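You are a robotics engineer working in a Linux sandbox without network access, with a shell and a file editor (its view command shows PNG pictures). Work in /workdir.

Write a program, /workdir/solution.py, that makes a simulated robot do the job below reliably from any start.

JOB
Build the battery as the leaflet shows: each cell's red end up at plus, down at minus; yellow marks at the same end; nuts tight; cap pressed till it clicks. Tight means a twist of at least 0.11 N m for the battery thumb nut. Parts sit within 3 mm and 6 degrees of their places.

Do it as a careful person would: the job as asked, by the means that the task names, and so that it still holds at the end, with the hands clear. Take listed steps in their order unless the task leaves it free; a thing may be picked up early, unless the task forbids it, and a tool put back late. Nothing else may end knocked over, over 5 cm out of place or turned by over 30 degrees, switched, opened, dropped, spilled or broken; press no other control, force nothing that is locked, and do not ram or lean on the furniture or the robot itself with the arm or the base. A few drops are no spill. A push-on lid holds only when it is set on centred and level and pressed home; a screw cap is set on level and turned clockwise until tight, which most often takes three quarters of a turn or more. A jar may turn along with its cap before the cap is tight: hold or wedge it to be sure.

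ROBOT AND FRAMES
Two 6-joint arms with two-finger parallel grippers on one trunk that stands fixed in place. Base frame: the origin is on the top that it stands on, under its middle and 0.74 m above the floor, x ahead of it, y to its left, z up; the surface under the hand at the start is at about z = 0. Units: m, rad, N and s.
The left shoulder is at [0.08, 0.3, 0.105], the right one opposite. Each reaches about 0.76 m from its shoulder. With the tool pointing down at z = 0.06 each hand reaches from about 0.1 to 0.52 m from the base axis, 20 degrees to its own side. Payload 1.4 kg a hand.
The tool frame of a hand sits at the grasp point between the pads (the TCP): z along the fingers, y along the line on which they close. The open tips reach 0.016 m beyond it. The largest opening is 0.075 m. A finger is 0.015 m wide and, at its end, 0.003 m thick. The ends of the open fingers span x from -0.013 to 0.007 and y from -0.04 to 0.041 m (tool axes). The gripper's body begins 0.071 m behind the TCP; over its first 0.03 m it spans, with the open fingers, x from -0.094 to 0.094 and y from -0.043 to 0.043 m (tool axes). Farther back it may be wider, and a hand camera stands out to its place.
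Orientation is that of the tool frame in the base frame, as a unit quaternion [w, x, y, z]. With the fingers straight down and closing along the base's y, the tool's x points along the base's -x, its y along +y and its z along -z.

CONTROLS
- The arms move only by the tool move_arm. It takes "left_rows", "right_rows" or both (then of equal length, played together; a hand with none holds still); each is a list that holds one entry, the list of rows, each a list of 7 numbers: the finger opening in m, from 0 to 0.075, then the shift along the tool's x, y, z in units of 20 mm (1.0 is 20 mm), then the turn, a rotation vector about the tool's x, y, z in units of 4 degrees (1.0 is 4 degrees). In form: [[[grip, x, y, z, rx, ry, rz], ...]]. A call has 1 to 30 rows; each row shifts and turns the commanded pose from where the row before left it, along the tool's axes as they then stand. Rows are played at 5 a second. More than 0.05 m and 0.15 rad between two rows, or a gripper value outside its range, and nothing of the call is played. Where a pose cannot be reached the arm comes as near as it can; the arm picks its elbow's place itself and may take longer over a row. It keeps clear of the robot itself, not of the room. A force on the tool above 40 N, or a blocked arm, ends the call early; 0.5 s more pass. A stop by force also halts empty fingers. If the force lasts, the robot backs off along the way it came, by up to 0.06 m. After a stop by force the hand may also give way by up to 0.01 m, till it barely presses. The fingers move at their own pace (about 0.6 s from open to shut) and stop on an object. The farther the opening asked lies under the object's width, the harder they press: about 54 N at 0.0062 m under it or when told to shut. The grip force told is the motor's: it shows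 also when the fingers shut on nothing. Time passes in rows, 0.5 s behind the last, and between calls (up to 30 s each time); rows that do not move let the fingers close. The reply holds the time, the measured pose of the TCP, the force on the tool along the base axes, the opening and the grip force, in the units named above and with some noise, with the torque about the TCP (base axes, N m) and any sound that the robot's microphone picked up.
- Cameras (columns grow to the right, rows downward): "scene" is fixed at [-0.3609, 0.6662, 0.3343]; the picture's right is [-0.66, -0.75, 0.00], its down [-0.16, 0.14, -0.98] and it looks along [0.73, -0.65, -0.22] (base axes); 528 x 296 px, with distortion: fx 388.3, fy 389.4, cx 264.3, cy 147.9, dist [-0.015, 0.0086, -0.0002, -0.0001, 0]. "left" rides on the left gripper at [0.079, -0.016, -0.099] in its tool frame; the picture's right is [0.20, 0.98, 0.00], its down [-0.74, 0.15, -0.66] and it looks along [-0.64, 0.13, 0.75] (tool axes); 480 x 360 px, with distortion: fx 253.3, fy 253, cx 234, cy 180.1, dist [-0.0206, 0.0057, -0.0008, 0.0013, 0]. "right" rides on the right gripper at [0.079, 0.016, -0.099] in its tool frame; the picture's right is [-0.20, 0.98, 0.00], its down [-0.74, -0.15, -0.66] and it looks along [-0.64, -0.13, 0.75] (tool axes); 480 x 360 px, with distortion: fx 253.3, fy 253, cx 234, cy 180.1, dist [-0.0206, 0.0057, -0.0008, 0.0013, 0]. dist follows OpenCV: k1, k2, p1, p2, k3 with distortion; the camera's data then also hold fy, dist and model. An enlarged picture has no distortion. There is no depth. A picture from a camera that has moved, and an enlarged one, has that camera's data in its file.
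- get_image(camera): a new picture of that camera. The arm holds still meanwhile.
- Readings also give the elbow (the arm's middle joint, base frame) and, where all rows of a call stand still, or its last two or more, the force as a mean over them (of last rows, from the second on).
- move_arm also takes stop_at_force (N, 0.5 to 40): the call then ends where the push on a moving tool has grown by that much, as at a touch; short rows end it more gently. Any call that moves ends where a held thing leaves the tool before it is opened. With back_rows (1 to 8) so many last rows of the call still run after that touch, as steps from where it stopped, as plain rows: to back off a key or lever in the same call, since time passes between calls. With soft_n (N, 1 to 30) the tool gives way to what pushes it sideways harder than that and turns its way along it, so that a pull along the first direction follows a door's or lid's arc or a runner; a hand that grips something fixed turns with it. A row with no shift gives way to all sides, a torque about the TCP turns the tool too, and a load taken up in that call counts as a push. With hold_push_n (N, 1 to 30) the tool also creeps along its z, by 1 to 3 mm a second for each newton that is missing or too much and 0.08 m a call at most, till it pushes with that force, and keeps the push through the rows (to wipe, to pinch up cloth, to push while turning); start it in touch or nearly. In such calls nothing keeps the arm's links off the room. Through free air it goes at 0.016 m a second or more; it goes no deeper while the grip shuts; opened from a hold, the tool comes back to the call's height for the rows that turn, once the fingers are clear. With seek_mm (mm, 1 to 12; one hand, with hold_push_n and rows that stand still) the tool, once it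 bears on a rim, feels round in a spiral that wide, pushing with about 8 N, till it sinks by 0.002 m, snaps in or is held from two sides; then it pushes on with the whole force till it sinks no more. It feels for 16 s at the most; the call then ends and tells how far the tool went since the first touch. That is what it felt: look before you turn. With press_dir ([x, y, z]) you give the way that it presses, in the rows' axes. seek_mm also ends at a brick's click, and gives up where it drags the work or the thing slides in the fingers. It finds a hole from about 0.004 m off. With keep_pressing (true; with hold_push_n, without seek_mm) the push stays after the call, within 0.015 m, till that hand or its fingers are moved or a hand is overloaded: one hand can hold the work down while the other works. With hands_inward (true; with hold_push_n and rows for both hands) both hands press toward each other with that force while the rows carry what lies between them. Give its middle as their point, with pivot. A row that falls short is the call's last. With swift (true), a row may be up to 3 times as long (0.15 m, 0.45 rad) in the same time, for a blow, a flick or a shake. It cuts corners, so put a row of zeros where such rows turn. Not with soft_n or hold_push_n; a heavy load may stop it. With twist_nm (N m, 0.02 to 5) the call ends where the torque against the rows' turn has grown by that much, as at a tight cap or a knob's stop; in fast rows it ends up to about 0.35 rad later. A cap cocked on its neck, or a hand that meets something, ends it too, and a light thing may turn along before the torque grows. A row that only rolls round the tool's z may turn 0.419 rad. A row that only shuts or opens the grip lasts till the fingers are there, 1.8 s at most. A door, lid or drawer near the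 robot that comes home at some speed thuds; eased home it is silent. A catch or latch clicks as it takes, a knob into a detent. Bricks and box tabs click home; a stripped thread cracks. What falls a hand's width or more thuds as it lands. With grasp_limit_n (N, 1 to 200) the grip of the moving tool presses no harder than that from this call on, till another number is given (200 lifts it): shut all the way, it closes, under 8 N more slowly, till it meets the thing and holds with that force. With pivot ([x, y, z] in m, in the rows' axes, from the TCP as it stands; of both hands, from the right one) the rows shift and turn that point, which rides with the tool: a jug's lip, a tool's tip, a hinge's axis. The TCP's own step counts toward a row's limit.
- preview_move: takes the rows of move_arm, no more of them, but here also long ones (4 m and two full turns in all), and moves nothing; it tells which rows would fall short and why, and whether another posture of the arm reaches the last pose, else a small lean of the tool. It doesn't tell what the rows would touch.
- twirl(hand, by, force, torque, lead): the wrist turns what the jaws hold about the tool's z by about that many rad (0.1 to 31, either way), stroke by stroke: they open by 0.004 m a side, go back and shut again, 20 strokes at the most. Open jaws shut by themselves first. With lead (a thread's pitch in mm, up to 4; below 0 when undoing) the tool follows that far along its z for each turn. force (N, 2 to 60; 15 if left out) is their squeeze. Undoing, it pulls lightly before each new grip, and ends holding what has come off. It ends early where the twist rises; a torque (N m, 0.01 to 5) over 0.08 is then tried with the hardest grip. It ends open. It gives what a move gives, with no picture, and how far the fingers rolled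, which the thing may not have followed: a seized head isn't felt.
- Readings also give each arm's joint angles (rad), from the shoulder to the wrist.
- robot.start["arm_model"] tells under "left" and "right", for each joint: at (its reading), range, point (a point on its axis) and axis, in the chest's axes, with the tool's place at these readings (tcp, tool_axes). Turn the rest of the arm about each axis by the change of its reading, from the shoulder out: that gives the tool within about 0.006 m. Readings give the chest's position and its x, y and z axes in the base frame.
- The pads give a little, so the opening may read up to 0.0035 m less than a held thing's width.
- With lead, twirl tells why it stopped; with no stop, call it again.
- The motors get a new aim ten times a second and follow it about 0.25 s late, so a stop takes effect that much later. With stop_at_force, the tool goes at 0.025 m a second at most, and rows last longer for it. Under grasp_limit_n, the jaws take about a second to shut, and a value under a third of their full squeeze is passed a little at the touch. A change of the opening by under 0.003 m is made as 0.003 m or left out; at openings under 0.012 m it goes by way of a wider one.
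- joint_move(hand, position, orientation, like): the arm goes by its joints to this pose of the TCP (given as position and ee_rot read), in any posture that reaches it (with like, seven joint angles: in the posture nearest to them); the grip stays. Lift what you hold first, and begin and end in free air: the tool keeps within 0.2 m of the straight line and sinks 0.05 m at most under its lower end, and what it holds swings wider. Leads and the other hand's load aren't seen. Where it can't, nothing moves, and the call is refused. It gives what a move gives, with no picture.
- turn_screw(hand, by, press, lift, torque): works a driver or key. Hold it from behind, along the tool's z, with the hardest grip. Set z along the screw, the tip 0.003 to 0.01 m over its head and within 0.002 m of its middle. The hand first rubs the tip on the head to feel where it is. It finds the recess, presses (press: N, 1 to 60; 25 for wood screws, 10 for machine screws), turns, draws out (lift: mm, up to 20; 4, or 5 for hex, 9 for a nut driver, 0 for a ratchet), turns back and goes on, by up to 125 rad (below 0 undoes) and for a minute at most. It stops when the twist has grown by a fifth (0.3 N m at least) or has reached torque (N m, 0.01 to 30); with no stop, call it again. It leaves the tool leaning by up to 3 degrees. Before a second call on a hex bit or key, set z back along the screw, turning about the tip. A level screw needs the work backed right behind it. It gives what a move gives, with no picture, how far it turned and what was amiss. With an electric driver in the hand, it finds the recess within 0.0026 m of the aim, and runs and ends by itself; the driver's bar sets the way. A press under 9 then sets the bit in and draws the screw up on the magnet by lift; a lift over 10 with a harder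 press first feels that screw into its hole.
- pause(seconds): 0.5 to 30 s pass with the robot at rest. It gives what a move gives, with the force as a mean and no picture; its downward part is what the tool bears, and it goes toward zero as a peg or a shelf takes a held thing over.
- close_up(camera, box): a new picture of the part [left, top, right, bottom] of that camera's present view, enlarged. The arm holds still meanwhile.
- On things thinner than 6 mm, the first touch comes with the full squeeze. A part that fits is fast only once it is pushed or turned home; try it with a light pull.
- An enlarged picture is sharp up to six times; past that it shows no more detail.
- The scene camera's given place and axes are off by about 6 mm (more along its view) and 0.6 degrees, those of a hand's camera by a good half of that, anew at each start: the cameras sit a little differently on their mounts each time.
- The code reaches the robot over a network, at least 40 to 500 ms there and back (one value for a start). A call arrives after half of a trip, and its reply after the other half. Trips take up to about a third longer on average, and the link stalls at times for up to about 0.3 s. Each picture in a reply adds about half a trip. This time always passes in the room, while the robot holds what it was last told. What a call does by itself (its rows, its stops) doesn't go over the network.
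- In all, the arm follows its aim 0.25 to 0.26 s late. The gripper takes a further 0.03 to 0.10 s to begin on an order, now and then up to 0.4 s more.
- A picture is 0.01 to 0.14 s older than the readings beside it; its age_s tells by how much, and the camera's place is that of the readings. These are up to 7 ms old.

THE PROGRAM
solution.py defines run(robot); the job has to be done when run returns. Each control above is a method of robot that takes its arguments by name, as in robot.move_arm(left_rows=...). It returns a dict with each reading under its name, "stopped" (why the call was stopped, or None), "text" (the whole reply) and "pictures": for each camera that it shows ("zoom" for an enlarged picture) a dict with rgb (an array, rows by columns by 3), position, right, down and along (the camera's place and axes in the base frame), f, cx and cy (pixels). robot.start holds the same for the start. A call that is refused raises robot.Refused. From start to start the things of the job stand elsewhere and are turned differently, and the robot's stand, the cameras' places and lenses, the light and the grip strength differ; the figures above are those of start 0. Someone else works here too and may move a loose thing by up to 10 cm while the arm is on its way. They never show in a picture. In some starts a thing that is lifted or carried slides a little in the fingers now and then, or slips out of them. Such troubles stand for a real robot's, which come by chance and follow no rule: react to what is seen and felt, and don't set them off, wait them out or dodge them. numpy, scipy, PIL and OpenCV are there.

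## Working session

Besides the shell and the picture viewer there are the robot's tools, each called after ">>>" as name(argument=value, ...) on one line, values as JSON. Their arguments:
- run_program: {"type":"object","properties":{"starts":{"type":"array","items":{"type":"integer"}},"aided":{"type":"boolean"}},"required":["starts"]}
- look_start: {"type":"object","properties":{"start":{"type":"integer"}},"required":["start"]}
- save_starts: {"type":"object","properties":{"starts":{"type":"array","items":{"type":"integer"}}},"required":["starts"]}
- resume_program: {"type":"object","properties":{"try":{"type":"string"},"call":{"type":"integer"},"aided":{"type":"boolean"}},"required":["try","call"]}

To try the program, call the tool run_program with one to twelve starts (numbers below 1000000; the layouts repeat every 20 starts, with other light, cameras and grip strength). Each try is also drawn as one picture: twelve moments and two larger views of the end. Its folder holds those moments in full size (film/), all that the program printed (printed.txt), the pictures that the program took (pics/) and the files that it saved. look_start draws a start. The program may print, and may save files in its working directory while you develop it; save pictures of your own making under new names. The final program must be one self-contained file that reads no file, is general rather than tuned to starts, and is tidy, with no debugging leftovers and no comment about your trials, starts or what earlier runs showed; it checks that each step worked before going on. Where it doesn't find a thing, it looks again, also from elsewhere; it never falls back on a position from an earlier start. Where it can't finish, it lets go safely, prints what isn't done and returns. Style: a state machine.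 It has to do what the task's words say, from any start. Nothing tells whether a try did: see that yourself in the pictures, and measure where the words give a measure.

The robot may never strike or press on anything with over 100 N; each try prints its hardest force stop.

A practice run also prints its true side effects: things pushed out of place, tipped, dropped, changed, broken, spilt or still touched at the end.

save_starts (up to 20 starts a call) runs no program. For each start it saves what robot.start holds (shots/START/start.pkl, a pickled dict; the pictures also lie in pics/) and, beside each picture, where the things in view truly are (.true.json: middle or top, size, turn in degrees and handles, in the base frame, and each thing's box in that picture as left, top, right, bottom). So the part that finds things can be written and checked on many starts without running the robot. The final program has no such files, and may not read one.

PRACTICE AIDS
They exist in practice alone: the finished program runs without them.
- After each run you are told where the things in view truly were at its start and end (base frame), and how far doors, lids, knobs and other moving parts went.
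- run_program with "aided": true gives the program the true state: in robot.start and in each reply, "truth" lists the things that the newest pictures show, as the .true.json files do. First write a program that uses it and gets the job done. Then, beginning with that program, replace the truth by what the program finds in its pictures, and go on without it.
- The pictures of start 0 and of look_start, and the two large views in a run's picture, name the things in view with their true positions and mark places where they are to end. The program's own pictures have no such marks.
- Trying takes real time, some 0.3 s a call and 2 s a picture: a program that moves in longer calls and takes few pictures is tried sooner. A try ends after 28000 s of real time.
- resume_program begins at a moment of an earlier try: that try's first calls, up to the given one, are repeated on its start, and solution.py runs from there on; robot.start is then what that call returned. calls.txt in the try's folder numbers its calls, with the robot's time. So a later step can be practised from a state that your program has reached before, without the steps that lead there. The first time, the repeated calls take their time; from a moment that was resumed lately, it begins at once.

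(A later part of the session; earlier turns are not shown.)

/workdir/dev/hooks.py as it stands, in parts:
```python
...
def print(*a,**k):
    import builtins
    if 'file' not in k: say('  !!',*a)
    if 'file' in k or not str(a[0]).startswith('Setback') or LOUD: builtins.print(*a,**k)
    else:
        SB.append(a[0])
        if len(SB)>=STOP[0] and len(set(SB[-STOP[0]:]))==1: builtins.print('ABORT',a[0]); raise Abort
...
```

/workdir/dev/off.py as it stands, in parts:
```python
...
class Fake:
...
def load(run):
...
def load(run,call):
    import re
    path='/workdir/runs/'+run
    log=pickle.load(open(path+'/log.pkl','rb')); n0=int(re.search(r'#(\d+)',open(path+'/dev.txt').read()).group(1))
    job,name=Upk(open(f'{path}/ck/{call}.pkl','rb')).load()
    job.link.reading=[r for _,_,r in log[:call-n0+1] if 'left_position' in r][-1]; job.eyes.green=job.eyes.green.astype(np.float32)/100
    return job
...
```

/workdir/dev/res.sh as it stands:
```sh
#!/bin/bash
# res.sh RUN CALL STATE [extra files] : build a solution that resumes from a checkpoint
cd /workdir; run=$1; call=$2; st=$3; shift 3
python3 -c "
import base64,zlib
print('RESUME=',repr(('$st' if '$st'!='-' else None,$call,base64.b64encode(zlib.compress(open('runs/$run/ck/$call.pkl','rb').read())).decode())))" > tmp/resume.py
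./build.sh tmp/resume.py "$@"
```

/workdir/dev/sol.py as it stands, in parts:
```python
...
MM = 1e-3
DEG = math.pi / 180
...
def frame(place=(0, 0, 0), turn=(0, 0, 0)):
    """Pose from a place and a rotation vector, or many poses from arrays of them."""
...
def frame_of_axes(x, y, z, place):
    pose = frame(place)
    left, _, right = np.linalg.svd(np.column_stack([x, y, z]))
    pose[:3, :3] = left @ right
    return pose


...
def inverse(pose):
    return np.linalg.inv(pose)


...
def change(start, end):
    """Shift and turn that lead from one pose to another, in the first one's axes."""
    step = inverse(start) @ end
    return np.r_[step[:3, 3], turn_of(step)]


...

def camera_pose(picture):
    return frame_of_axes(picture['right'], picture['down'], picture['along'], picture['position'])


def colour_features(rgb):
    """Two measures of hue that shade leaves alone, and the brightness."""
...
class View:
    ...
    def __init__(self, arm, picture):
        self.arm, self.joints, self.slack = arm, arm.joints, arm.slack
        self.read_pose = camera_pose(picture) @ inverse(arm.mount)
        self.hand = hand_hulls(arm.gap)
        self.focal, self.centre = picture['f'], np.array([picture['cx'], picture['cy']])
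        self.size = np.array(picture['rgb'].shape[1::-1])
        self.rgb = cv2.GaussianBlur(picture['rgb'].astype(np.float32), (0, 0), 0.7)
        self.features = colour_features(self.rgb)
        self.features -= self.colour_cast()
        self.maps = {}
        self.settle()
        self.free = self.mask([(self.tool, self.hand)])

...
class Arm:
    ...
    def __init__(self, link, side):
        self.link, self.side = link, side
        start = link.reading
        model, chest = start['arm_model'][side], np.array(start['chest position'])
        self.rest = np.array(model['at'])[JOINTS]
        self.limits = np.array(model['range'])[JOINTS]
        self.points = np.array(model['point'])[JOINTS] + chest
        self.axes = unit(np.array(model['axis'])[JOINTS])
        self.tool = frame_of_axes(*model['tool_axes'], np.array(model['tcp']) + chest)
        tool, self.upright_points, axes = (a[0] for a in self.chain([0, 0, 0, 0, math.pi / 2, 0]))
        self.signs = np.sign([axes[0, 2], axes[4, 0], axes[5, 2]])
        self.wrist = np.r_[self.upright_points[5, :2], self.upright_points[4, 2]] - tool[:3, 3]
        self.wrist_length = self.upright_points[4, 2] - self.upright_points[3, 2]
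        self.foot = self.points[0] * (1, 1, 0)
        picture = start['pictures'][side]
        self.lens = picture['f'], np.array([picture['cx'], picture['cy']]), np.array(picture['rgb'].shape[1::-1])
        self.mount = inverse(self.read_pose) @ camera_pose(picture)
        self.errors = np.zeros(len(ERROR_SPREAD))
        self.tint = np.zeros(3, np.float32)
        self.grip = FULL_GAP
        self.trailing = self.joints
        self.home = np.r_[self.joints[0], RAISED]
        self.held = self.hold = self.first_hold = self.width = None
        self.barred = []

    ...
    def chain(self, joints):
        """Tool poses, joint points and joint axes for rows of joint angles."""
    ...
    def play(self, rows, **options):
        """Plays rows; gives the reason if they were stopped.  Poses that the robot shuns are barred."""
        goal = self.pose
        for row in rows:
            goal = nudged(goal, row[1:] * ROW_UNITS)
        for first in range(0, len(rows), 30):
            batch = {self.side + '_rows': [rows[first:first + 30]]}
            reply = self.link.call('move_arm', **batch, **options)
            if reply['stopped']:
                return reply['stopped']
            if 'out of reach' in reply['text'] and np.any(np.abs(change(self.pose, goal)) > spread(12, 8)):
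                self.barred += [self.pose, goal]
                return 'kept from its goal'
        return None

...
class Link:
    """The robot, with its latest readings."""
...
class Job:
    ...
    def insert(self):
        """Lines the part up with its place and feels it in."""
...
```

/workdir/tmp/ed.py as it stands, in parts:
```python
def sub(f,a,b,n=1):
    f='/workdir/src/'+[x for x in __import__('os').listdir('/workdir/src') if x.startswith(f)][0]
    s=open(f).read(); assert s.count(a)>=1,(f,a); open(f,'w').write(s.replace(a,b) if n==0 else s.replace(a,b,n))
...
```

```bash
cd /workdir; cat src/s1_geom.py | sed -n 1,109p; cat dev/x2.py; cat tmp/ed.py; cat dev/sh.py; cat dev/tr.py; cat dev/vw.py; cat dev/calls.py
```

```text
"""Builds the six-cell battery as its leaflet shows.

The hand cameras find the parts by fitting their shapes to the pictures, and the arms are
calibrated on the cradle.  A state machine then takes the leaflet's steps one by one: find the
part, take it (passing it between the hands where reach or its way up demands), set it in,
check the result.  Lengths are in metres, except in the tables of shapes, which use mm.
"""
import copy
import math

import cv2
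import numpy as np
from scipy.sparse.csgraph import dijkstra
from scipy.spatial import ConvexHull
from scipy.spatial.transform import Rotation

MM = 1e-3
DEG = math.pi / 180
EX, EY, EZ = np.eye(3)
RANDOM = np.random.default_rng(0)


class Setback(Exception):
    """A step did not go as planned; the state machine looks again and retries."""


# ---------------------------------------------------------------------------------------------
# Poses, as 4 x 4 matrices

def frame(place=(0, 0, 0), turn=(0, 0, 0)):
    """Pose from a place and a rotation vector, or many poses from arrays of them."""
    place, turn = np.broadcast_arrays(np.asarray(place, float), np.asarray(turn, float))
    pose = np.zeros(place.shape[:-1] + (4, 4))
    matrices = Rotation.from_rotvec(turn.reshape(-1, 3).copy()).as_matrix()
    pose[..., :3, :3] = matrices.reshape(place.shape + (3,))
    pose[..., :3, 3] = place
    pose[..., 3, 3] = 1
    return pose


def frame_of_axes(x, y, z, place):
    pose = frame(place)
    left, _, right = np.linalg.svd(np.column_stack([x, y, z]))
    pose[:3, :3] = left @ right
    return pose


def spin(angles, axis=EZ):
    return frame(turn=np.multiply.outer(angles, axis))


def inverse(pose):
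    return np.linalg.inv(pose)


def apply(pose, points):
    """Points of a frame in its parent's axes; a stack of poses gives a stack of results."""
    points = np.asarray(points, float)
    if points.ndim == 1:
        return pose[..., :3, :3] @ points + pose[..., :3, 3]
    return points @ np.swapaxes(pose[..., :3, :3], -1, -2) + pose[..., None, :3, 3]


def turn_of(pose):
    return Rotation.from_matrix(pose[..., :3, :3]).as_rotvec()


def change(start, end):
    """Shift and turn that lead from one pose to another, in the first one's axes."""
    step = inverse(start) @ end
    return np.r_[step[:3, 3], turn_of(step)]


def nudged(pose, step):
    return pose @ frame(step[:3], step[3:6])


def shifted(pose, offset):
    """The pose moved along the base axes."""
    return frame(offset) @ pose


def length(vectors):
    return np.linalg.norm(vectors, axis=-1)


def unit(vectors):
    return vectors / (length(vectors)[..., None] + 1e-12)


def heading(pose):
    return math.atan2(pose[1, 0], pose[0, 0])


def lean(pose):
    """Angle between a pose's z and the vertical."""
    return math.acos(np.clip(pose[2, 2], -1, 1))


def around(point, radius):
    """The point and six others at a distance from it."""
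    return point + radius * np.r_[np.zeros((1, 3)), np.eye(3), -np.eye(3)]


def spread(shift_mm, turn_deg):
    """Standard deviations of a pose along and about its own axes."""
    return np.r_[np.ones(3) * shift_mm * MM, np.ones(3) * turn_deg * DEG]


STOP[0]=2
def _fix(job): job.__dict__.setdefault('tightened',0)
wrap(Job,'run',before=lambda job,*a: _fix(job))
def _tell(r,job,step,stance,stroke):
    if r or stroke is FIRM:
        rec=REC[0]; arm=stance.arm
        job.eyes.shoot(arm,apply(job.cradle.pose,CRADLE.corners))
        c=[t for t in rec.truth if t['name']=='cell cradle']; n=[t for t in rec.truth if t['name']=='battery thumb nut']
        say('   EXP %.1f'%job.turned[step],[(*t['centre'][:2],t['yaw'],t['tilt']) for t in c],[(t['centre'][2],(t['yaw']-c[0]['yaw'])%360 if c else t['yaw']) for t in sorted(n,key=lambda t:t['centre'][1])])
wrap(Job,'turn_nut',after=_tell)
def sub(f,a,b,n=1):
    f='/workdir/src/'+[x for x in __import__('os').listdir('/workdir/src') if x.startswith(f)][0]
    s=open(f).read(); assert s.count(a)>=1,(f,a); open(f,'w').write(s.replace(a,b) if n==0 else s.replace(a,b,n))
def cut(f,a,b,new):
    """replace from a up to (not including) b"""
    f='/workdir/src/'+[x for x in __import__('os').listdir('/workdir/src') if x.startswith(f)][0]
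    s=open(f).read(); i=s.index(a); j=s.index(b,i+1) if b else len(s); open(f,'w').write(s[:i]+new+s[j:])
"""sh.py RUN from to : compact log"""
import sys,re
run=sys.argv[1]; a=int(sys.argv[2]) if len(sys.argv)>2 else 0; b=int(sys.argv[3]) if len(sys.argv)>3 else 10**9
brief=len(sys.argv)>4
n=0; out=''
for l in open(f'/workdir/runs/{run}/dev.txt'):
    m=re.search(r'#(\d+)',l)
    if m: n=int(m.group(1))
    if not a<=n<=b: continue
    l=re.sub(r'np.float\d+\(([^)]*)\)',r'\1',l.rstrip()); l=re.sub(r' +',' ',l).replace(', ',',').replace('-0.0','0').replace('.0,',',').replace('.0]',']').replace(' refit','').replace(' hold ',' H')
    if not l.startswith(' '):
        l=re.sub(r' t\d+ r\d+','',l) if not l.startswith(('choose','end')) else l
        out+=('\n' if l.startswith(('choose','recover','Trace')) else ' |')+l
    elif brief and re.match(r' #\d+ \w+ [01]\.',l):
        if float(l.split()[2])<float(sys.argv[4]): out+=l
    else: out+=l[:400]
print(out)
"""truth changes over time: tr.py RUN name-substring [from to]"""
import sys,pickle,re,numpy as np
run,name=sys.argv[1:3]; lo,hi=(int(v) for v in (sys.argv[3:5] or (0,99999)))
log=pickle.load(open(f'/workdir/runs/{run}/log.pkl','rb')); n0=int(re.search(r'#(\d+)',open(f'/workdir/runs/{run}/dev.txt').read()).group(1))
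seen=set()
for i,(n,k,r) in enumerate(log,n0):
    if n!='close_up' and n!='get_image' and i>n0: continue
    for t in r.get('truth') or []:
        if name in t['name']:
            key=(tuple(t['centre']),t['yaw'] if 'cell' not in t['name'] or 'cradle' in t['name'] else 0,t.get('tilt'))
            if key not in seen and lo<=i<=hi: print('#%d'%i,t['name'],t['centre'],t['yaw'],t.get('tilt'),{a:b for a,b in t.items() if a not in('name','centre','size','yaw','tilt','foot_top_z','box')} or '')
            seen.add(key)
"""vw.py RUN call... : pictures with the fitted edges"""
import sys; sys.path.insert(0,'/workdir/dev')
from off import *
import re
run=sys.argv[1]; path='/workdir/runs/'+run
log=pickle.load(open(path+'/log.pkl','rb')); n0=int(re.search(r'#(\d+)',open(path+'/dev.txt').read()).group(1)); V=pickle.load(open(path+'/views.pkl','rb'))
ims=[]
for c in map(int,sys.argv[2:]):
    n,k,r=log[c-n0]; p=r['pictures']['zoom']; im=np.ascontiguousarray(p['rgb'][...,::-1])
    vs=[v for v in V if v[0]==c]
    if vs:
        v=View.__new__(View); v.tool,v.pose=vs[-1][2:4]; v.eye=v.pose[:3,3]; v.hand=hand_hulls(vs[-1][4]); v.focal,v.centre=p['f'],np.array([p['cx'],p['cy']]); v.size=np.array([480,360])
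        for w in vs:
            ts=[Thing(KINDS[a],b) for a,b,m in w[5] if m]; os_=[Thing(KINDS[a],b) for a,b,m in w[5] if not m]
            for u in v.project(v.edges(ts,os_)[0])[0]: cv2.circle(im,tuple(np.round(u).astype(int)),0 if len(ts)>1 else 1,(0,255,255) if w[1]=='cradle' else (255,0,255),-1)
    cv2.putText(im,str(c),(3,14),0,.5,(255,255,255),1); ims.append(im)
tile(ims,min(3,len(ims)) if len(ims)!=4 else 2)
"""calls.py RUN from to [side]"""
import pickle,sys,re
run=sys.argv[1]; lo,hi=int(sys.argv[2]),int(sys.argv[3])
log=pickle.load(open(f'/workdir/runs/{run}/log.pkl','rb')); n0=int(re.search(r'#(\d+)',open(f'/workdir/runs/{run}/dev.txt').read()).group(1))
for i,(n,k,r) in enumerate(log,n0):
    if not lo<=i<=hi: continue
    if 'left_position' in r:
        s='left' if 'left_rows' in k else 'right'; R=k.get(s+'_rows',[[]])[0]
        print(i,s[0],len(R),*[round(v*1000,1) for v in r[s+'_position']],'g%.1f'%(r[s+'_finger_gap']*1000),'F',*r[s+'_contact_force'],'T',r[s+'_torque'][2],'j',r[s+'_joint angles'][-1],*[f'{a[:4]}={b}' for a,b in k.items() if not a.endswith('rows')],(r.get('stopped') or '')[:60])
    else: print(i,n,[(*t['centre'],t['yaw']) for t in r.get('truth') or [] if 'cradle' in t['name']])
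```

```bash
cd /workdir; ls runs; cat dev/off.py; cat > tmp/m1.py <<'E'
import sys,pickle; sys.path.insert(0,'/workdir/dev')
from off import *
log=pickle.load(open('/workdir/runs/%s/log.pkl'%sys.argv[1],'rb'))
def rp(r,s):
    w,x,y,z=r[s+'_ee_rot']; return frame(r[s+'_position'],Rotation.from_quat([x,y,z,w]).as_rotvec())
last=None; M={'left':[],'right':[]}; prev=None; D=[]; RR=[]
for i,(n,k,r) in enumerate(log):
    if 'left_position' in r:
        if last is not None and n=='move_arm':
            s='right' if 'left_rows' in k else 'left'
            RR.append(change(rp(last,s),rp(r,s)))
        last=r; prev=None
    if n=='close_up':
        s=k['camera']; p=r['pictures']['zoom']; c=frame(p['position']); 
        M[s].append((inverse(rp(last,s))@camera_pose(p)))
        if prev is not None and prev[0]==s: D.append(change(prev[1],camera_pose(p)))
        prev=(s,camera_pose(p))
        if len(M[s])==1: print([x for x in r], p['position'],p['right'], last[s+'_position'], last[s+'_ee_rot'])
np.set_printoptions(precision=2,suppress=True)
U=np.r_[[MM]*3,[DEG]*3]
for s in M:
    m0=inverse(rp(log[0][2],s))@camera_pose(log[0][2]['pictures'][s]) if 'pictures' in log[0][2] and s in log[0][2]['pictures'] else M[s][0]
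    d=np.array([change(m0,m) for m in M[s]])/U; print(s,len(d),np.median(d,0),d.std(0),1.48*np.median(abs(d-np.median(d,0)),0))
print('consecutive pics',len(D),1.48*np.median(abs(np.array(D)/U),0)/1.41)
print('idle arm readings',len(RR),1.48*np.median(abs(np.array(RR)/U),0)/1.41, (np.array(RR)/U).std(0)/1.41)
E
python3 tmp/m1.py 022_start0
```

```text
002_start1
003_start2
004_start5
005_start5
006_start25
006_start45
006_start5
007_start16
007_start18
007_start19
007_start4
007_start7
007_start9
008_start16
008_start7
009_start16
009_start19
009_start5
009_start9
010_start5
011_start5
012_start5
013_start5
014_start5
015_start0
016_start5
017_start5
018_start5
019_start5
020_start5
021_start5
022_start0
022_start3
023_start0
024_start0
025_start0
026_start0
027_start0
028_start0
029_start0
"""offline helpers"""
import sys,pickle,glob,time
sys.path.insert(0,'/workdir/dev')
from sol import *
import sol
np.set_printoptions(precision=4,suppress=True,linewidth=170)
class Fake:
    Refused=KeyError
    def __init__(s,start): s.start=start
def replay(path):
    """link and the views of a run"""
    log=pickle.load(open(path+'/log.pkl','rb')); link=Link(Fake(log[0][2])); views=[]
    for n,k,r in log[1:]:
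        if 'left_position' in r:
            link.reading=r
            for a in link.arms: a.note_reading()
        if n=='close_up' and k['camera']!='scene' and 'pictures' in r:
            v=View(link.arms[k['camera']=='right'],r['pictures']['zoom']); v.raw=r['pictures']['zoom']['rgb']; v.truth=r.get('truth'); views.append(v)
    return link,views,log
def draw(view,things,others=(),sc=2,im=None,col=(255,0,255)):
    if im is None: im=cv2.resize(np.ascontiguousarray(view.raw[...,::-1]),None,fx=sc,fy=sc,interpolation=cv2.INTER_CUBIC)
    if things:
        p=view.edges(list(things),list(others))[0]
        for u in view.project(p)[0]: cv2.circle(im,tuple(np.round((u+.5)*sc-.5).astype(int)),1 if sc>1.5 else 0,col,-1)
    return im
def tile(ims,cols,out='/workdir/tmp/a.png'):
    ims=list(ims)
    while len(ims)%cols: ims.append(np.zeros_like(ims[0]))
    cv2.imwrite(out,np.vstack([np.hstack(ims[r:r+cols]) for r in range(0,len(ims),cols)]))
KINDS={k.name:k for k in vars(sol).values() if isinstance(k,Kind)}
TN={'cell cradle':CRADLE,'round cell':CELL,'link bar':BAR,'top holder':HOLDER,'terminal block':BLOCK,'battery cover':COVER,'battery thumb nut':NUT,'dust cap':CAP,'cell tray':CELL_TRAY,'battery kit tray':KIT_TRAY}
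def load(run):
    path='/workdir/runs/'+run; link,views,log=replay(path); out=pickle.load(open(path+'/out.pkl','rb'))
    for a,e in zip(link.arms,out['errors']): a.errors=e
    for v in views: v.settle()
    room=Room(link.arms); ts=[Thing(KINDS[n],p) for n,p in out['things']]
    room.things=[t for t in ts if t.kind not in (LEAFLET,WALL)]; room.screens=[t for t in ts if t.kind in (LEAFLET,WALL)]
    room.doubt=.005; eyes=Eyes(link,room); eyes.wide_views=[v for v in views if v.focal<260]
    T={}
    for n,k,r in log:
        for t in r.get('truth') or []: T[t['name'],tuple(np.round(t['centre'],2))]=t
    T=[t for t in T.values() if t['name'] in TN]
    c=[t for t in T if 'cradle' in t['name']][0]
    A=room.of_kind(CRADLE)[0].pose@inverse(frame((*c['centre'][:2],0),(0,0,c['yaw']*DEG)))
    truth=[]
    for t in T:
        k=TN[t['name']]; R=spin(t['yaw']*DEG)
        if t['tilt']>60: R=R@frame(turn=(0,math.pi/2,0))
        th=Thing(k,A@frame(t['centre'])@R@frame(-k.middle)); th.t=t; truth.append(th)
    return link,room,eyes,views,truth
def crop(v,things,others=(),size=360,margin=1.25,extra=None):
    """overlay of edge points (green = matched, magenta = not) round the things"""
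    P=np.vstack([apply(t.pose,t.kind.corners) for t in things[:1]]); px=v.project(P)[0]; c=(px.min(0)+px.max(0))/2; w=np.ptp(px,axis=0).max()*margin; s=size/w
    M=np.array([[s,0,size/2-s*c[0]],[0,s,size/2-s*c[1]]]); im=cv2.warpAffine(np.ascontiguousarray(v.raw[...,::-1]),M,(size,size),flags=cv2.INTER_CUBIC)
    f=Fit(list(things),[v],list(others),frame(),spread(1,1),windows=()); r=f.measure(v,list(others),.6*MM); p=v.edges(list(things),list(others))[0]
    for u,row in zip(v.project(p)[0]@M[:,:2].T+M[:,2],r):
        cv2.circle(im,tuple(np.round(u).astype(int)),1,(0,255,255) if abs(row[7])<3*row[9] and row[8]>.25 else (255,0,255),-1)
    return im
class Upk(pickle.Unpickler):
    def persistent_load(s,p): return KINDS[p[1]] if p[0]=='kind' else STEPS[p[1]] if p[0]=='step' else getattr(sol,p[1]) if p[0]=='class' else None
def load(run,call):
    import re
    path='/workdir/runs/'+run
    log=pickle.load(open(path+'/log.pkl','rb')); n0=int(re.search(r'#(\d+)',open(path+'/dev.txt').read()).group(1))
    job,name=Upk(open(f'{path}/ck/{call}.pkl','rb')).load()
    job.link.reading=[r for _,_,r in log[:call-n0+1] if 'left_position' in r][-1]; job.eyes.green=job.eyes.green.astype(np.float32)/100
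    return job
def r1(v,s=MM,d=1): return np.round(np.asarray(v)/s,d).tolist()
TRUE={'cell':'round cell','top holder':'top holder','link bar':'link bar','terminal block':'terminal block','cover':'battery cover','thumb nut':'battery thumb nut','dust cap':'dust cap','cradle':'cell cradle'}
def saved_views(run):
    """(call, view, moved things, others, truth, gap)"""
    import re
    path='/workdir/runs/'+run
    log=pickle.load(open(path+'/log.pkl','rb')); n0=int(re.search(r'#(\d+)',open(path+'/dev.txt').read()).group(1)); V=pickle.load(open(path+'/views.pkl','rb'))
    tints={}
    for w in V:
        n,k,r=log[w[0]-n0]; p=r['pictures']['zoom']
        v=View.__new__(View); v.tool,v.pose=w[2:4]; v.eye=v.pose[:3,3]; v.hand=hand_hulls(w[4]); v.focal,v.centre=p['f'],np.array([p['cx'],p['cy']]); v.size=np.array(p['rgb'].shape[1::-1])
        v.arm=tints.setdefault(k['camera'],Fake(None)); v.arm.__dict__.setdefault('tint',np.zeros(3,np.float32))
        v.raw=p['rgb']; v.rgb=cv2.GaussianBlur(p['rgb'].astype(np.float32),(0,0),.7); v.features=colour_features(v.rgb); v.features-=v.colour_cast(); v.maps={}; v.free=v.mask([(v.tool,v.hand)])
        yield w[0],v,[Thing(KINDS[a],b) for a,b,m in w[5] if m],[Thing(KINDS[a],b) for a,b,m in w[5] if not m],r.get('truth'),w[4]
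['stopped', 'text', '0.97 times; it has an f, cx and cy of its own', 'truth', 'pictures'] [0.1063 0.2845 0.2877] [-0.1847  0.9801 -0.0731] [0.2142, 0.2998, 0.2207] [0.173, 0.002, 0.985, -0.002]
['stopped', 'text', '0.97 times; it has an f, cx and cy of its own', 'truth', 'pictures'] [ 0.1043 -0.2836  0.2855] [0.1903 0.9793 0.0689] [0.2137, -0.2992, 0.22] [0.173, 0.0, 0.985, 0.001]
left 169 [-0.22 -0.67 -0.09  0.02  0.14  0.06] [0.38 0.28 0.24 0.08 0.08 0.07] [0.38 0.28 0.24 0.07 0.08 0.06]
right 50 [ 0.3   0.27 -0.26  0.13  0.01 -0.07] [0.65 0.44 0.34 0.09 0.08 0.07] [0.99 0.37 0.36 0.08 0.09 0.07]
consecutive pics 74 [0. 0. 0. 0. 0. 0.]
idle arm readings 687 [0. 0. 0. 0. 0. 0.] [0.04 0.04 0.05 0.01 0.02 0.02]
```

```bash
cd /workdir; cat > tmp/m2.py <<'E'
import sys,pickle; sys.path.insert(0,'/workdir/dev')
from off import *
log=pickle.load(open('/workdir/runs/%s/log.pkl'%sys.argv[1],'rb'))
link=Link(Fake(log[0][2])); A={'left':[],'right':[]}; moved=True
U=np.r_[[MM]*3,[DEG]*3]
for i,(n,k,r) in enumerate(log):
    if 'left_position' in r: link.reading=r; moved=True; lastk=k
    if n=='close_up' and moved:
        moved=False
        s=k['camera']; arm=link.arms[s=='right']; p=r['pictures']['zoom']
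        if s+'_rows' not in lastk: continue
        a,b,c=arm.read_pose,camera_pose(p)@inverse(arm.mount),arm.chain(arm.joints)[0][0]
        A[s].append(np.r_[change(a,b)/U,change(a,c)/U,change(b,c)/U,arm.joints])
np.set_printoptions(precision=2,suppress=True)
for s in A:
    a=np.array(A[s]); J=a[:,18:]; X=np.c_[np.ones(len(J)),J,np.sin(J[:,5]),np.cos(J[:,5])]
    res=a[:,:18]-X@np.linalg.lstsq(X,a[:,:18],rcond=None)[0]
    print(s,len(a)); print(' read-pic ',a[:,:6].std(0),res[:,:6].std(0)); print(' read-chain',a[:,6:12].std(0),res[:,6:12].std(0)); print(' pic-chain',a[:,12:18].std(0),res[:,12:18].std(0))
E
python3 tmp/m2.py 022_start0
```

```text
left 109
 read-pic  [0.37 0.44 0.23 0.09 0.07 0.06] [0.24 0.22 0.2  0.05 0.06 0.05]
 read-chain [0.23 0.19 0.21 0.05 0.06 0.06] [0.23 0.18 0.2  0.05 0.06 0.06]
 pic-chain [0.38 0.4  0.24 0.09 0.06 0.06] [0.26 0.24 0.22 0.04 0.05 0.05]
right 33
 read-pic  [0.46 0.54 0.35 0.09 0.1  0.05] [0.3  0.21 0.22 0.05 0.05 0.04]
 read-chain [0.19 0.25 0.25 0.06 0.07 0.08] [0.18 0.19 0.24 0.06 0.07 0.06]
 pic-chain [0.52 0.59 0.41 0.09 0.1  0.06] [0.37 0.25 0.32 0.05 0.06 0.05]
```

```bash
cd /workdir; python3 - <<'E'
import sys; sys.path.insert(0,'tmp')
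from ed import *
sub('s3',"""        self.arm, self.joints, self.slack = arm, arm.joints, arm.slack
        self.read_pose = camera_pose(picture) @ inverse(arm.mount)
""","""        self.arm, self.joints, self.slack, self.read_pose = arm, arm.joints, arm.slack, arm.read_pose
""")
sub('s3',"""def camera_pose(picture):
    return frame_of_axes(picture['right'], picture['down'], picture['along'], picture['position'])


""","")
sub('s4',"""        self.mount = inverse(self.read_pose) @ camera_pose(picture)
""","""        camera = frame_of_axes(picture['right'], picture['down'], picture['along'], picture['position'])
        self.mount = inverse(self.read_pose) @ camera
""")
E
cat tmp/p2.py; python3 dev/calls.py 029_start0 1172 1183; dev/res.sh 029_start0 1144 - dev/x2.py
```

```text
import sys; sys.path.insert(0,'/workdir/dev')
from off import *
import re
run='029_start0'; job=load(run,1172)
log=pickle.load(open(f'/workdir/runs/{run}/log.pkl','rb')); n0=1084
build=job.build; cradle=build[0]
places = [(thing.kind, inverse(cradle.pose) @ thing.pose) for thing in build]
whole = Kind('battery', [solid.placed(pose) for kind, pose in places for solid in kind.solids], [], by_top=True)
whole.anchors = [(colour, apply(pose, spot), area) for kind, pose in places for colour, spot, area in kind.anchors if kind is not NUT and pose[2, 2] > 0]
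ims=[]
for i,(n,k,r) in enumerate(log,n0):
    if 'left_position' in r: job.link.reading=r
    if 1172<i<1186 and n=='close_up':
        v=View(job.arms[k['camera']=='right'],r['pictures']['zoom']); v.raw=r['pictures']['zoom']['rgb']
        g=sorted(guesses(v,whole,on_level),key=lambda g:-g[0]); print(i,[(round(float(s),2),r1(p[:2,3]),round(heading(p)/DEG)) for s,p in g[:3]],[(t['centre'],t['yaw']) for t in r['truth'] if 'cradle' in t['name']])
        th=[]; t0=time.time(); print('  detect',[(r1(t.pose[:2,3]),round(heading(t.pose)/DEG),round(t.merit,2)) for t in detect(v,whole,job.room.besides(*build),on_level,.005)],round(time.time()-t0,1))
        for s,p in g[:0]:
            t=Thing(whole,p); f=Fit([t],[v],job.room.besides(*build),frame(t.middle),spread((6,6,.5),(.7,.7,8))); f.accept(); th=[t]; print('   fit',f.support,f.count,v.colour_score(whole,t.pose[None]))
        ims.append(draw(v,th,sc=1))
tile(ims[:6],3)
print('----')
for i,(n,k,r) in enumerate(log,n0):
    if 'left_position' in r: job.link.reading=r; last=(r,k)
    if 1172<i<1200 and n=='close_up':
        a=job.arms[k['camera']=='right']; p=r['pictures']['zoom']; v=View(a,p); c=change(a.read_pose,v.read_pose)
        print(i,r1(c[:3]),r1(c[3:],DEG),p.get('age_s'),a.link.reading[a.side+'_joint angles'][2],r1(change(a.read_pose,a.chain(a.joints)[0][0])[:3]),[l for l in last[0]['text'].split('\n') if not l.startswith(('left','right','chest','t:'))])
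print(r1(job.arms[0].errors[:18],DEG),r1(job.arms[0].errors[18:21]),r1(job.arms[0].errors[21:24],DEG))
print('====')
P=frame((.2957,.0479,0),(0,0,42*DEG))
for i,(n,k,r) in enumerate(log,n0):
    if 'left_position' in r: job.link.reading=r
    if i in (1174,1178,1180,1182):
        v=View(job.arms[k['camera']=='right'],r['pictures']['zoom']); t=detect(v,whole,[],on_level,.005)[0]
        f=Fit([t],[v],[],frame(t.middle),spread(30,10),(6,4,3,2,1.5,1,.6,.6)); f.accept(); print(i,round(f.support,2),f.count,r1(t.pose[:3,3]),r1(change(P,t.pose)[3:],DEG),'cam',r1(change(v.pose,P@inverse(t.pose)@v.pose)[:3]),r1(change(v.pose,P@inverse(t.pose)@v.pose)[3:],DEG),k['box'],round(v.focal,1),v.centre)
for run in ('022_start0','022_start3'):
    log=pickle.load(open(f'/workdir/runs/{run}/log.pkl','rb')); link=Link(Fake(log[0][2])); E={'left':[],'right':[]}
    for n,k,r in log[1:]:
        if 'left_position' in r: link.reading=r
        if n=='close_up': a=link.arms[k['camera']=='right']; E[a.side].append(change(a.read_pose,camera_pose(r['pictures']['zoom'])@inverse(a.mount)))
    for s in E: print(run,s,r1(np.mean(E[s],0)[:3]),r1(np.mean(E[s],0)[3:],DEG,2),'sd',r1(np.std(E[s],0)[:3]),r1(np.std(E[s],0)[3:],DEG,2),'first',r1(np.mean(E[s][:3],0)[:3]))
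    print(log[0][2]['pictures']['left']['position'],log[0][2]['pictures']['left']['right'],log[0][2]['left_position'])
1172 close_up [(0.306, 0.042, 0.048, 40.0)]
1173 l 4 327.9 63.4 124.9 g28.9 F -3.0 3.2 -1.0 T -0.03 j 1.946 
1174 close_up [(0.305, 0.043, 0.048, 42.0)]
1175 l 9 456.2 218.6 167.6 g28.9 F -1.2 0.3 -1.0 T -0.04 j 1.817 
1176 close_up [(0.305, 0.043, 0.048, 42.0)]
1177 l 9 349.2 13.0 152.0 g28.9 F 0.6 -0.1 0.3 T 0.01 j 1.435 
1178 close_up [(0.305, 0.043, 0.048, 42.0)]
1179 l 6 297.5 159.4 220.1 g28.9 F 1.4 -1.6 1.9 T 0.03 j 0.688 
1180 close_up [(0.305, 0.043, 0.048, 42.0)]
1181 l 4 268.9 168.6 169.8 g28.9 F 0.5 0.2 0.2 T -0.02 j 0.822 
1182 close_up [(0.305, 0.043, 0.048, 42.0)]
1183 l 5 336.5 120.4 198.9 g28.9 F -1.7 1.6 -1.4 T 0.02 j 1.414 
```

>>> resume_program(try="029_start0", call=1144, aided=true)

```text
start 0: the program ran to its end; ended at 1964 s after 223 calls; force stops 0; side effects: pack cap is still touched; picture: runs/030_start0/film.png
truly, at the start (base frame, m): round cell middle [0.218, 0.432, 0.039], turned 145.0 degrees; round cell middle [0.281, 0.441, 0.039], turned -111.0 degrees; round cell middle [0.256, 0.359, 0.039], turned -85.0 degrees; round cell middle [0.316, 0.364, 0.039], turned -85.0 degrees; round cell middle [0.275, 0.324, 0.039], turned 21.0 degrees; round cell middle [0.369, 0.241, 0.035], turned -107.0 degrees; link bar middle [0.122, -0.119, 0.005], turned -138.0 degrees; link bar middle [0.183, -0.02, 0.005], turned -99.0 degrees; top holder middle [0.272, -0.08, 0.011], turned -90.0 degrees; terminal block middle [0.322, -0.178, 0.015], turned -90.0 degrees; battery cover middle [0.362, -0.08, 0.009], turned -90.0 degrees; battery thumb nut middle [0.38, -0.178, 0.01], turned -90.0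 degrees; battery thumb nut middle [0.38, -0.226, 0.01], turned -90.0 degrees; dust cap middle [0.216, -0.063, 0.011], turned 70.0 degrees; cell tray middle [0.278, 0.361, 0.01], turned -85.0 degrees; battery kit tray middle [0.304, -0.13, 0.005], turned -90.0 degrees
truly, at the end (base frame, m): cell cradle middle [0.327, 0.105, 0.048], turned -93.0 degrees; round cell middle [0.313, 0.08, 0.039], turned -147.0 degrees; round cell middle [0.338, 0.079, 0.039], turned -39.0 degrees; round cell middle [0.316, 0.13, 0.039], turned -118.0 degrees; round cell middle [0.341, 0.129, 0.039], turned 44.0 degrees; round cell middle [0.314, 0.105, 0.039], turned 166.0 degrees; round cell middle [0.339, 0.104, 0.039], turned -143.0 degrees; top holder middle [0.327, 0.105, 0.074], turned -93.0 degrees; terminal block middle [0.326, 0.083, 0.087], turned -93.0 degrees; battery cover middle [0.327, 0.105, 0.086], turned -93.0 degrees; battery thumb nut middle [0.325, 0.053, 0.097], turned 153.0 degrees; battery thumb nut middle [0.329, 0.157, 0.096], turned 89.0 degrees; dust cap middle [0.326, 0.083, 0.099], turned 87.0 degrees; battery leaflet middle [0.563, 0.082, 0.133], turned -84.0 degrees; battery kit tray middle [0.305, -0.133, 0.005], turned -89.0 degrees; cell tray middle [0.278, 0.361, 0.01], turned -85.0 degrees
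ABORT Setback: the dust cap did not go in.
2 setbacks
```

```bash
cd /workdir; python3 dev/sh.py 030_start0 | cut -c1-2500; grep -n "EXP" runs/030_start0/dev.txt | head -0
```

```text
 |tighten #1144 #1149 cradle 0.80 n327 [0.1,2.5,0] [0.1,0.1,-0.3] #1154 move_arm {'hold_push_n': 14} {} stroke 4.19 #1162 cradle 0.81 n321 [0.5,-0.9,-0.1] [0.1,-0.3,-0.6] wide #1166 move_arm {'hold_push_n': 14} {} stroke 4.18 #1175 cradle 0.80 n320 [0,0.5,-0.5] [0.4,-0.3,-0.3] wide #1181 move_arm {'hold_push_n': 14} {} #1182 move_arm {'twist_nm': 0.1} {'stopped': 'stopped in row 3 (left hand): the torque grew by the amount asked; the commanded pose is now the measured one','stopped in row 3 (left hand)': 'the torque grew by the amount asked; the commanded pose is now the measured one'} stroke 0.21 STOP EXP 33.6 [(0.312,0.112,-77,0)] [(0.097,0.0),(0.096,176.0)] #1187 cradle 0.84 n328 [0.7,-1.2,0] [0.3,-0.3,-1.8] wide #1193 move_arm {'hold_push_n': 28} {} stroke FIRM 0.68 EXP 34.2 [(0.315,0.11,-81,0)] [(0.097,342.0),(0.096,177.0)] #1205 cradle 0.82 n326 [2.4,-2.2,-0.2] [0.3,-0.1,-3.8] wide #1211 move_arm {'hold_push_n': 14} {} #1212 move_arm {'twist_nm': 0.1} {'stopped': 'stopped in row 11 (left hand): the torque grew by the amount asked; the commanded pose is now the measured one','stopped in row 11 (left hand)': 'the torque grew by the amount asked; the commanded pose is now the measured one'} stroke 1.29 STOP EXP 35.5 [(0.316,0.11,-81,0)] [(0.097,264.0),(0.096,179.0)] #1219 cradle 0.82 n326 [0.4,-1.2,-0.1] [0.3,-0.2,0] wide #1225 move_arm {'hold_push_n': 28} {} stroke FIRM 0.67 EXP 36.2 [(0.324,0.107,-89,0)] [(0.097,235.0),(0.096,179.0)] #1237 cradle 0.82 n374 [8.3,-1.9,-1.3] [0,0,-8.7] wide #1241 move_arm {'hold_push_n': 14} {} #1242 move_arm {'twist_nm': 0.1} {'stopped': 'stopped in row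 3 (left hand): the torque grew by the amount asked; the commanded pose is now the measured one','stopped in row 3 (left hand)': 'the torque grew by the amount asked; the commanded pose is now the measured one'} stroke 0.15 STOP EXP 36.4 [(0.326,0.106,-92,0)] [(0.097,231.0),(0.096,180.0)] #1248 cradle 0.77 n347 [3.1,-0.7,-0.8] [0,0,-2.2] wide #1255 move_arm {'hold_push_n': 28} {} #1257 move_arm {'twist_nm': 0.2} {'stopped': 'stopped in row 3 (left hand): the torque grew by the amount asked; the commanded pose is now the measured one','stopped in row 3 (left hand)': 'the torque grew by the amount asked; the commanded pose is now the measured one'} stroke FIRM 0.03 STOP EXP 36.4 [(0.327,0.105,-93,0)] [(0.097,230.0),(0.096,180.0)]
choose_part #1262 t1822 r350 dust cap |tighten #1262 #1267 cradle 1.00 n115 [-0.2,-2.8,0.2] [0.1,0,-1.6] wide #1273 move_arm {'hold_push_n': 28} {} #1275 move_arm {'twist_nm': 0.2} {'stopped': 'stopped in row 4 (left hand): the torque grew by the amount asked; the commanded pose is now the measured one','stopped in row 4 (left hand)': 'the torque grew by the amount asked; the commanded pose is now the measured one'} stroke FIRM 0.05 STOP EXP 42.1 [(0.327,0.105,-93,0)] [(0.097,233.0),(0.096,181.0)]
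choose_part #1280 t1843 r368 dust cap |take #1280 plan dust cap l1(21,-6) l0(32,9) #1283 cap 1.00 n49 [0.4,-4.8,-0.2] [-0.4,0.2,0] #1291 Hcap 0.88 n25 [0.4,0.2,0.4] [0,0.2,0] |carry #1291 plan dust cap l0(32,9) #1294 Hcap 0.88 n25 [0.4,0.3,0.4] [-0.1,0.2,0.1] #1295 cradle 0.92 n437 [2.4,0.1,-0.6] [-0.1,-0.2,0.9] |gauge #1296 sink left 0.4 F 5.1 #1300 cradle 0.93 n439 [-0.5,-0.1,-1] [-0.1,-0.1,0] wide #1301 Hcap 0.88 n25 [0.4,0.2,0.4] [0,0.2,0.1] gauge 0.8 F 5.1 |insert #1304 #1309 cradle 0.92 n441 [0.2,0.4,-0.9] [0,-0.1,0.2] spiral False 10 [[-0.6,0.1,0.2,3.2],[0.6,0.2,0.1,1.4],[-0.8,0,0.1,2.4],[1,0.1,0.2,0.3],[-1.4,0.1,0.1,0.6],[1.2,0,0.5,-0.1],[-1.4,-0.2,0.1,2.9],[1.3,0.4,0.1,-0.2],[-1.3,-0.2,0.1,2.4],[1.5,0,0.4,1.4]] sink left 2.0 F 4.8 !! Setback: the dust cap did not go in.
recover #1326 |carry #1328 plan dust cap l0(32,9) #1331 Hcap 1.00 n25 [-0.1,0.3,0.1] [0.2,0.1,0.1] #1332 cradle 0.91 n467 [0,0.2,-0.8] [-0.1,0.2,0.1] |gauge #1333 sink left -0.4 F 5.1 #1338 cradle 0.94 n437 [0.5,-0.5,-1.2] [-0.2,0,-0.1] wide #1339 Hcap 1.00 n25 [-0.1,0.3,0.1] [0.2,0.1,0.1] gauge -0.1 F 5.1 |insert #1341 #1346 cradle 0.90 n444 [-0.9,-0.3,-1.2] [0.2,0.2,0] spiral True 1 [[-0.9,0.6,-4.2,-1.6]] spiral False 10 [[-0.7,-0.1,0.1,2.7],[0.2,0.1,0.3,1.2],[-0.9,0.2,0.3,2.9],[0.2,0.4,0.1,0.4],[-0.9,-0.2,0.2,2.4],[0.5,0.5,0.4,2.1],[-1.3,0.5,0.1,3],[0.4,0.3,0.2,3.3],[-1.6,0.1,0.1,3.4],[1,0.6,0.4,0.8]] sink left 2.1 F 3.7 !! Setback: the dust cap did not go in. |end #1367 r570
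```

View /workdir/runs/030_start0/film.png

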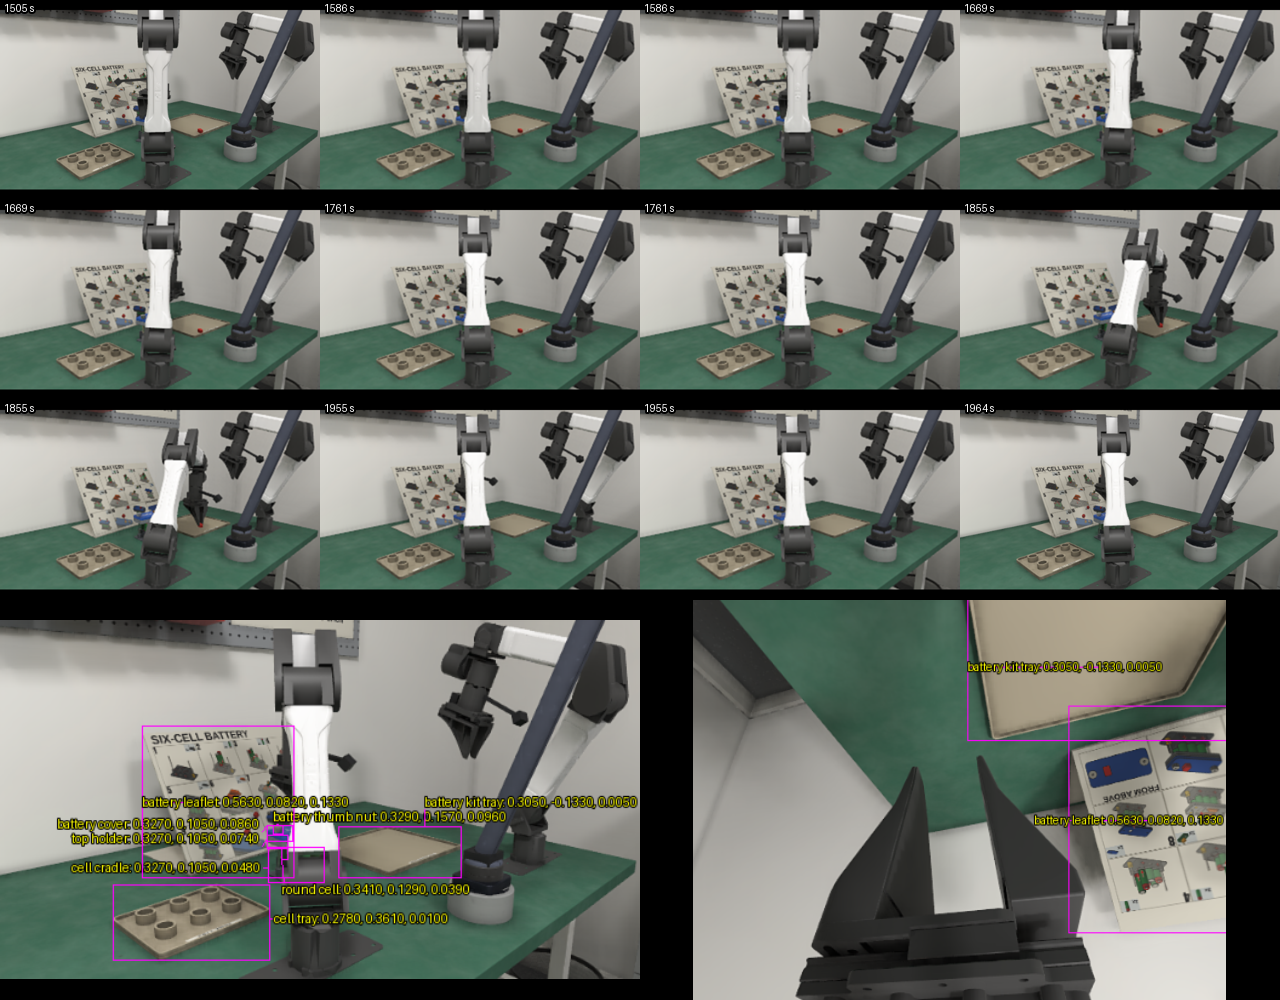

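```bash
cd /workdir; python3 dev/calls.py 030_start0 1178 1185; python3 dev/calls.py 030_start0 1191 1200;  python3 dev/calls.py 030_start0 1210 1214; python3 dev/calls.py 030_start0 1224 1231; python3 dev/calls.py 030_start0 1240 1244; python3 dev/calls.py 030_start0 1254 1259; python3 dev/calls.py 030_start0 1272 1277; grep -n -A12 "^CAP\|^NUT\|^BLOCK" src/s2_shapes.py | head -40
```

```text
1178 l 1 324.4 58.3 113.9 g28.9 F 1.6 0.0 -0.2 T -0.05 j 1.883 
1179 l 1 323.0 58.7 111.3 g28.9 F -5.8 4.0 -2.7 T -0.03 j 1.885 
1180 l 2 324.2 57.7 112.0 g16.6 F 0.0 1.5 -0.1 T -0.01 j 1.885 
1181 l 8 323.9 57.7 110.7 g16.6 F 3.0 1.1 12.8 T -0.07 j 1.88 hold=14 
1182 l 29 323.7 56.6 111.6 g16.3 F 3.0 -1.7 1.8 T -0.09 j 1.663 twis=0.1 stopped in row 3 (left hand): the torque grew by the amount 
1183 l 2 323.9 56.9 111.3 g29.2 F 1.1 -0.1 1.0 T -0.03 j 1.662 
1184 close_up [(0.312, 0.112, 0.048, -77.0)]
1185 l 2 322.4 58.5 125.5 g29.2 F 0.0 0.0 -2.0 T -0.07 j 1.676 
1191 l 1 322.8 57.5 113.0 g29.2 F -1.4 0.9 -0.7 T -0.04 j 1.969 
1192 l 2 323.4 56.7 113.7 g17.0 F -0.7 0.3 1.5 T -0.06 j 1.967 
1193 l 8 323.3 55.9 110.9 g17.0 F -0.9 3.8 20.7 T -0.02 j 1.96 hold=28 
1194 l 1 324.1 53.0 111.0 g17.0 F -4.7 5.9 15.9 T 0.03 j 1.97 
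1195 l 20 323.3 53.5 108.4 g16.3 F -1.1 3.8 16.7 T 0.08 j 1.293 twis=0.2 
1196 l 4 323.4 53.5 108.9 g15.9 F -2.6 3.6 8.7 T 0.09 j 1.29 
1197 l 3 323.5 53.2 109.0 g15.9 F -3.4 4.9 5.1 T 0.1 j 1.29 
1198 l 3 323.7 53.1 109.1 g15.9 F -3.6 3.5 4.7 T 0.05 j 1.29 
1199 l 3 323.9 52.5 109.4 g15.9 F -2.8 4.2 0.9 T 0.05 j 1.286 
1200 l 2 323.9 52.1 110.3 g28.9 F 0.2 0.0 1.0 T -0.01 j 1.288 
1210 l 2 323.0 53.9 114.3 g16.3 F -1.9 0.6 0.1 T 0.04 j 1.99 
1211 l 8 322.5 53.4 113.0 g16.3 F 1.8 0.6 11.8 T -0.02 j 1.991 hold=14 
1212 l 30 323.0 51.6 112.9 g16.3 F 3.9 -3.6 3.3 T -0.1 j 0.728 twis=0.1 stopped in row 11 (left hand): the torque grew by the amount
1213 l 3 323.2 51.9 112.7 g16.3 F 2.6 -2.1 1.6 T -0.05 j 0.728 
1214 l 2 323.1 51.9 112.7 g29.2 F 2.1 -1.1 1.4 T -0.06 j 0.726 
1224 l 2 324.0 53.0 114.1 g17.0 F -0.4 1.6 0.6 T -0.01 j 1.965 
1225 l 8 323.8 53.0 111.7 g17.0 F -1.3 3.0 21.3 T 0.0 j 1.95 hold=28 
1226 l 1 324.1 50.3 111.3 g17.0 F -2.9 5.4 16.7 T -0.03 j 1.96 
1227 l 20 324.2 49.4 110.0 g17.0 F -0.4 4.0 16.5 T 0.15 j 1.292 twis=0.2 
1228 l 4 324.3 49.5 110.5 g17.0 F -3.3 4.9 8.4 T 0.14 j 1.29 
1229 l 3 324.2 49.2 110.9 g17.0 F -2.7 4.0 6.4 T 0.16 j 1.29 
1230 l 3 324.2 49.2 111.0 g17.0 F -3.3 4.3 3.8 T 0.03 j 1.288 
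1231 l 3 324.3 49.2 111.1 g17.0 F -4.3 4.6 2.8 T 0.14 j 1.288 
1240 l 2 324.0 50.3 113.5 g17.0 F 0.6 -0.7 0.9 T -0.01 j 1.976 
1241 l 8 324.4 49.7 111.9 g17.0 F 2.9 -1.2 11.8 T -0.06 j 1.969 hold=14 
1242 l 30 323.9 49.3 112.6 g17.0 F 3.3 -2.2 3.1 T -0.14 j 1.815 twis=0.1 stopped in row 3 (left hand): the torque grew by the amount 
1243 l 3 324.1 49.5 112.6 g17.0 F 0.8 -1.8 -0.1 T -0.07 j 1.813 
1244 l 2 324.1 49.5 112.6 g29.2 F 0.9 -0.1 0.9 T -0.01 j 1.813 
1254 l 2 325.0 51.0 112.8 g17.0 F 1.3 -0.3 -0.2 T -0.02 j 1.969 
1255 l 8 325.1 50.3 109.8 g17.4 F 1.2 2.0 20.8 T -0.03 j 1.963 hold=28 
1256 l 1 325.2 48.2 109.3 g17.0 F -3.0 5.4 17.2 T -0.03 j 1.965 
1257 l 20 325.1 49.3 111.7 g17.0 F 1.0 0.7 0.3 T 0.11 j 1.925 twis=0.2 stopped in row 3 (left hand): the torque grew by the amount 
1258 l 2 325.1 48.8 111.5 g29.2 F -0.3 0.0 0.1 T 0.02 j 1.925 
1259 close_up [(0.327, 0.105, 0.048, -93.0)]
1272 l 2 331.3 154.9 112.7 g16.3 F 1.5 -0.1 2.3 T -0.02 j 1.969 
1273 l 8 331.0 154.8 109.7 g16.3 F -2.9 5.4 22.8 T -0.22 j 1.943 hold=28 
1274 l 1 331.4 154.5 108.6 g16.3 F -3.6 6.5 16.4 T -0.23 j 1.96 
1275 l 20 331.0 154.0 111.4 g15.9 F 0.9 -0.7 0.5 T 0.01 j 1.904 twis=0.2 stopped in row 4 (left hand): the torque grew by the amount 
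1276 l 2 331.0 154.4 111.5 g28.9 F -0.5 0.5 0.4 T 0.0 j 1.906 
1277 close_up [(0.327, 0.105, 0.048, -93.0)]
207:BLOCK = Kind('terminal block', [
208-    Solid('yellow', (8.1, 15.5), 1.5, (9.5, 22), fillet=0.85), Solid('board', (15.5, 41.7), 0.6, (0, 9.5), fillet=0.6),
209-    *[disc('steel', 5.4, layer(9.5), (0, y), edges=False) for y in (15, -15)]],
210-    anchors=[('yellow', (0, 0, 17), 200)], symmetry=2, lies=[(0, 90, 0)])
211-COVER = Kind('cover', [
212-    Solid('blue', (124, 58), 8.2, (0, 10), fillet=0.8), Solid('dark', (10.4, 18.4), 0, layer(10), (22, 0)),
213-    *[disc('navy', 4.7, layer(10), (x, 0)) for x in (ROD_X, -ROD_X)]],
214-    anchors=[('blue', (0, 0, 8), 7000)])
215:NUT = Kind('thumb nut', [
216-    disc('mirror', 17, (0, 12), edges=False), disc('steel', 17.4, layer(12)), disc('dark', 3.8, layer(12, 2))],
217-    anchors=[('steel', (0, 0, 11), 230), ('dark', (0, 0, 12), 11)], symmetry=0, lies=[(0, 90, 0)])
218:CAP = Kind('dust cap', [Solid('red', (14, 22), 2, (0, 13), fillet=1)],
219-           anchors=[('red', (0, 0, 6.5), 380)], symmetry=2, lies=[(0, 90, 0), (90, 0, 0)])
220-KIT_TRAY = Kind('kit tray', [
221-    Solid('beige', (260, 220), 10, (0, 4)),
222-    *[Solid('beige', (244, 3.5), 0, (4, 10), (0, y)) for y in (108.2, -108.2)],
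223-    *[Solid('beige', (3.5, 204), 0, (4, 10), (x, 0)) for x in (128.2, -128.2)],
224-    *[disc('beige', 6, (4, 10), (x, y), edges=False) for x in (125, -125) for y in (105, -105)]],
225-    anchors=[], symmetry=2)
226-CELL_TRAY = Kind('cell tray', [Solid('beige', (190, 150), 10, (0, 10)),
227-                               Solid('beige', (150, 100), 10, (10, 20), edges=False)], anchors=[], symmetry=2)
228-LEAFLET = Kind('leaflet', [Solid('paper', (325, 420), 0, (-150, 0), (162.5, 0))], anchors=[])
229-WALL = Kind('wall', [Solid('paper', (300, 3000), 0, (0, 1500), (150, 0))], anchors=[])
230-LEAFLET_SLOPE, LEAFLET_DEPTH = 54.5 * DEG, 0.193
```

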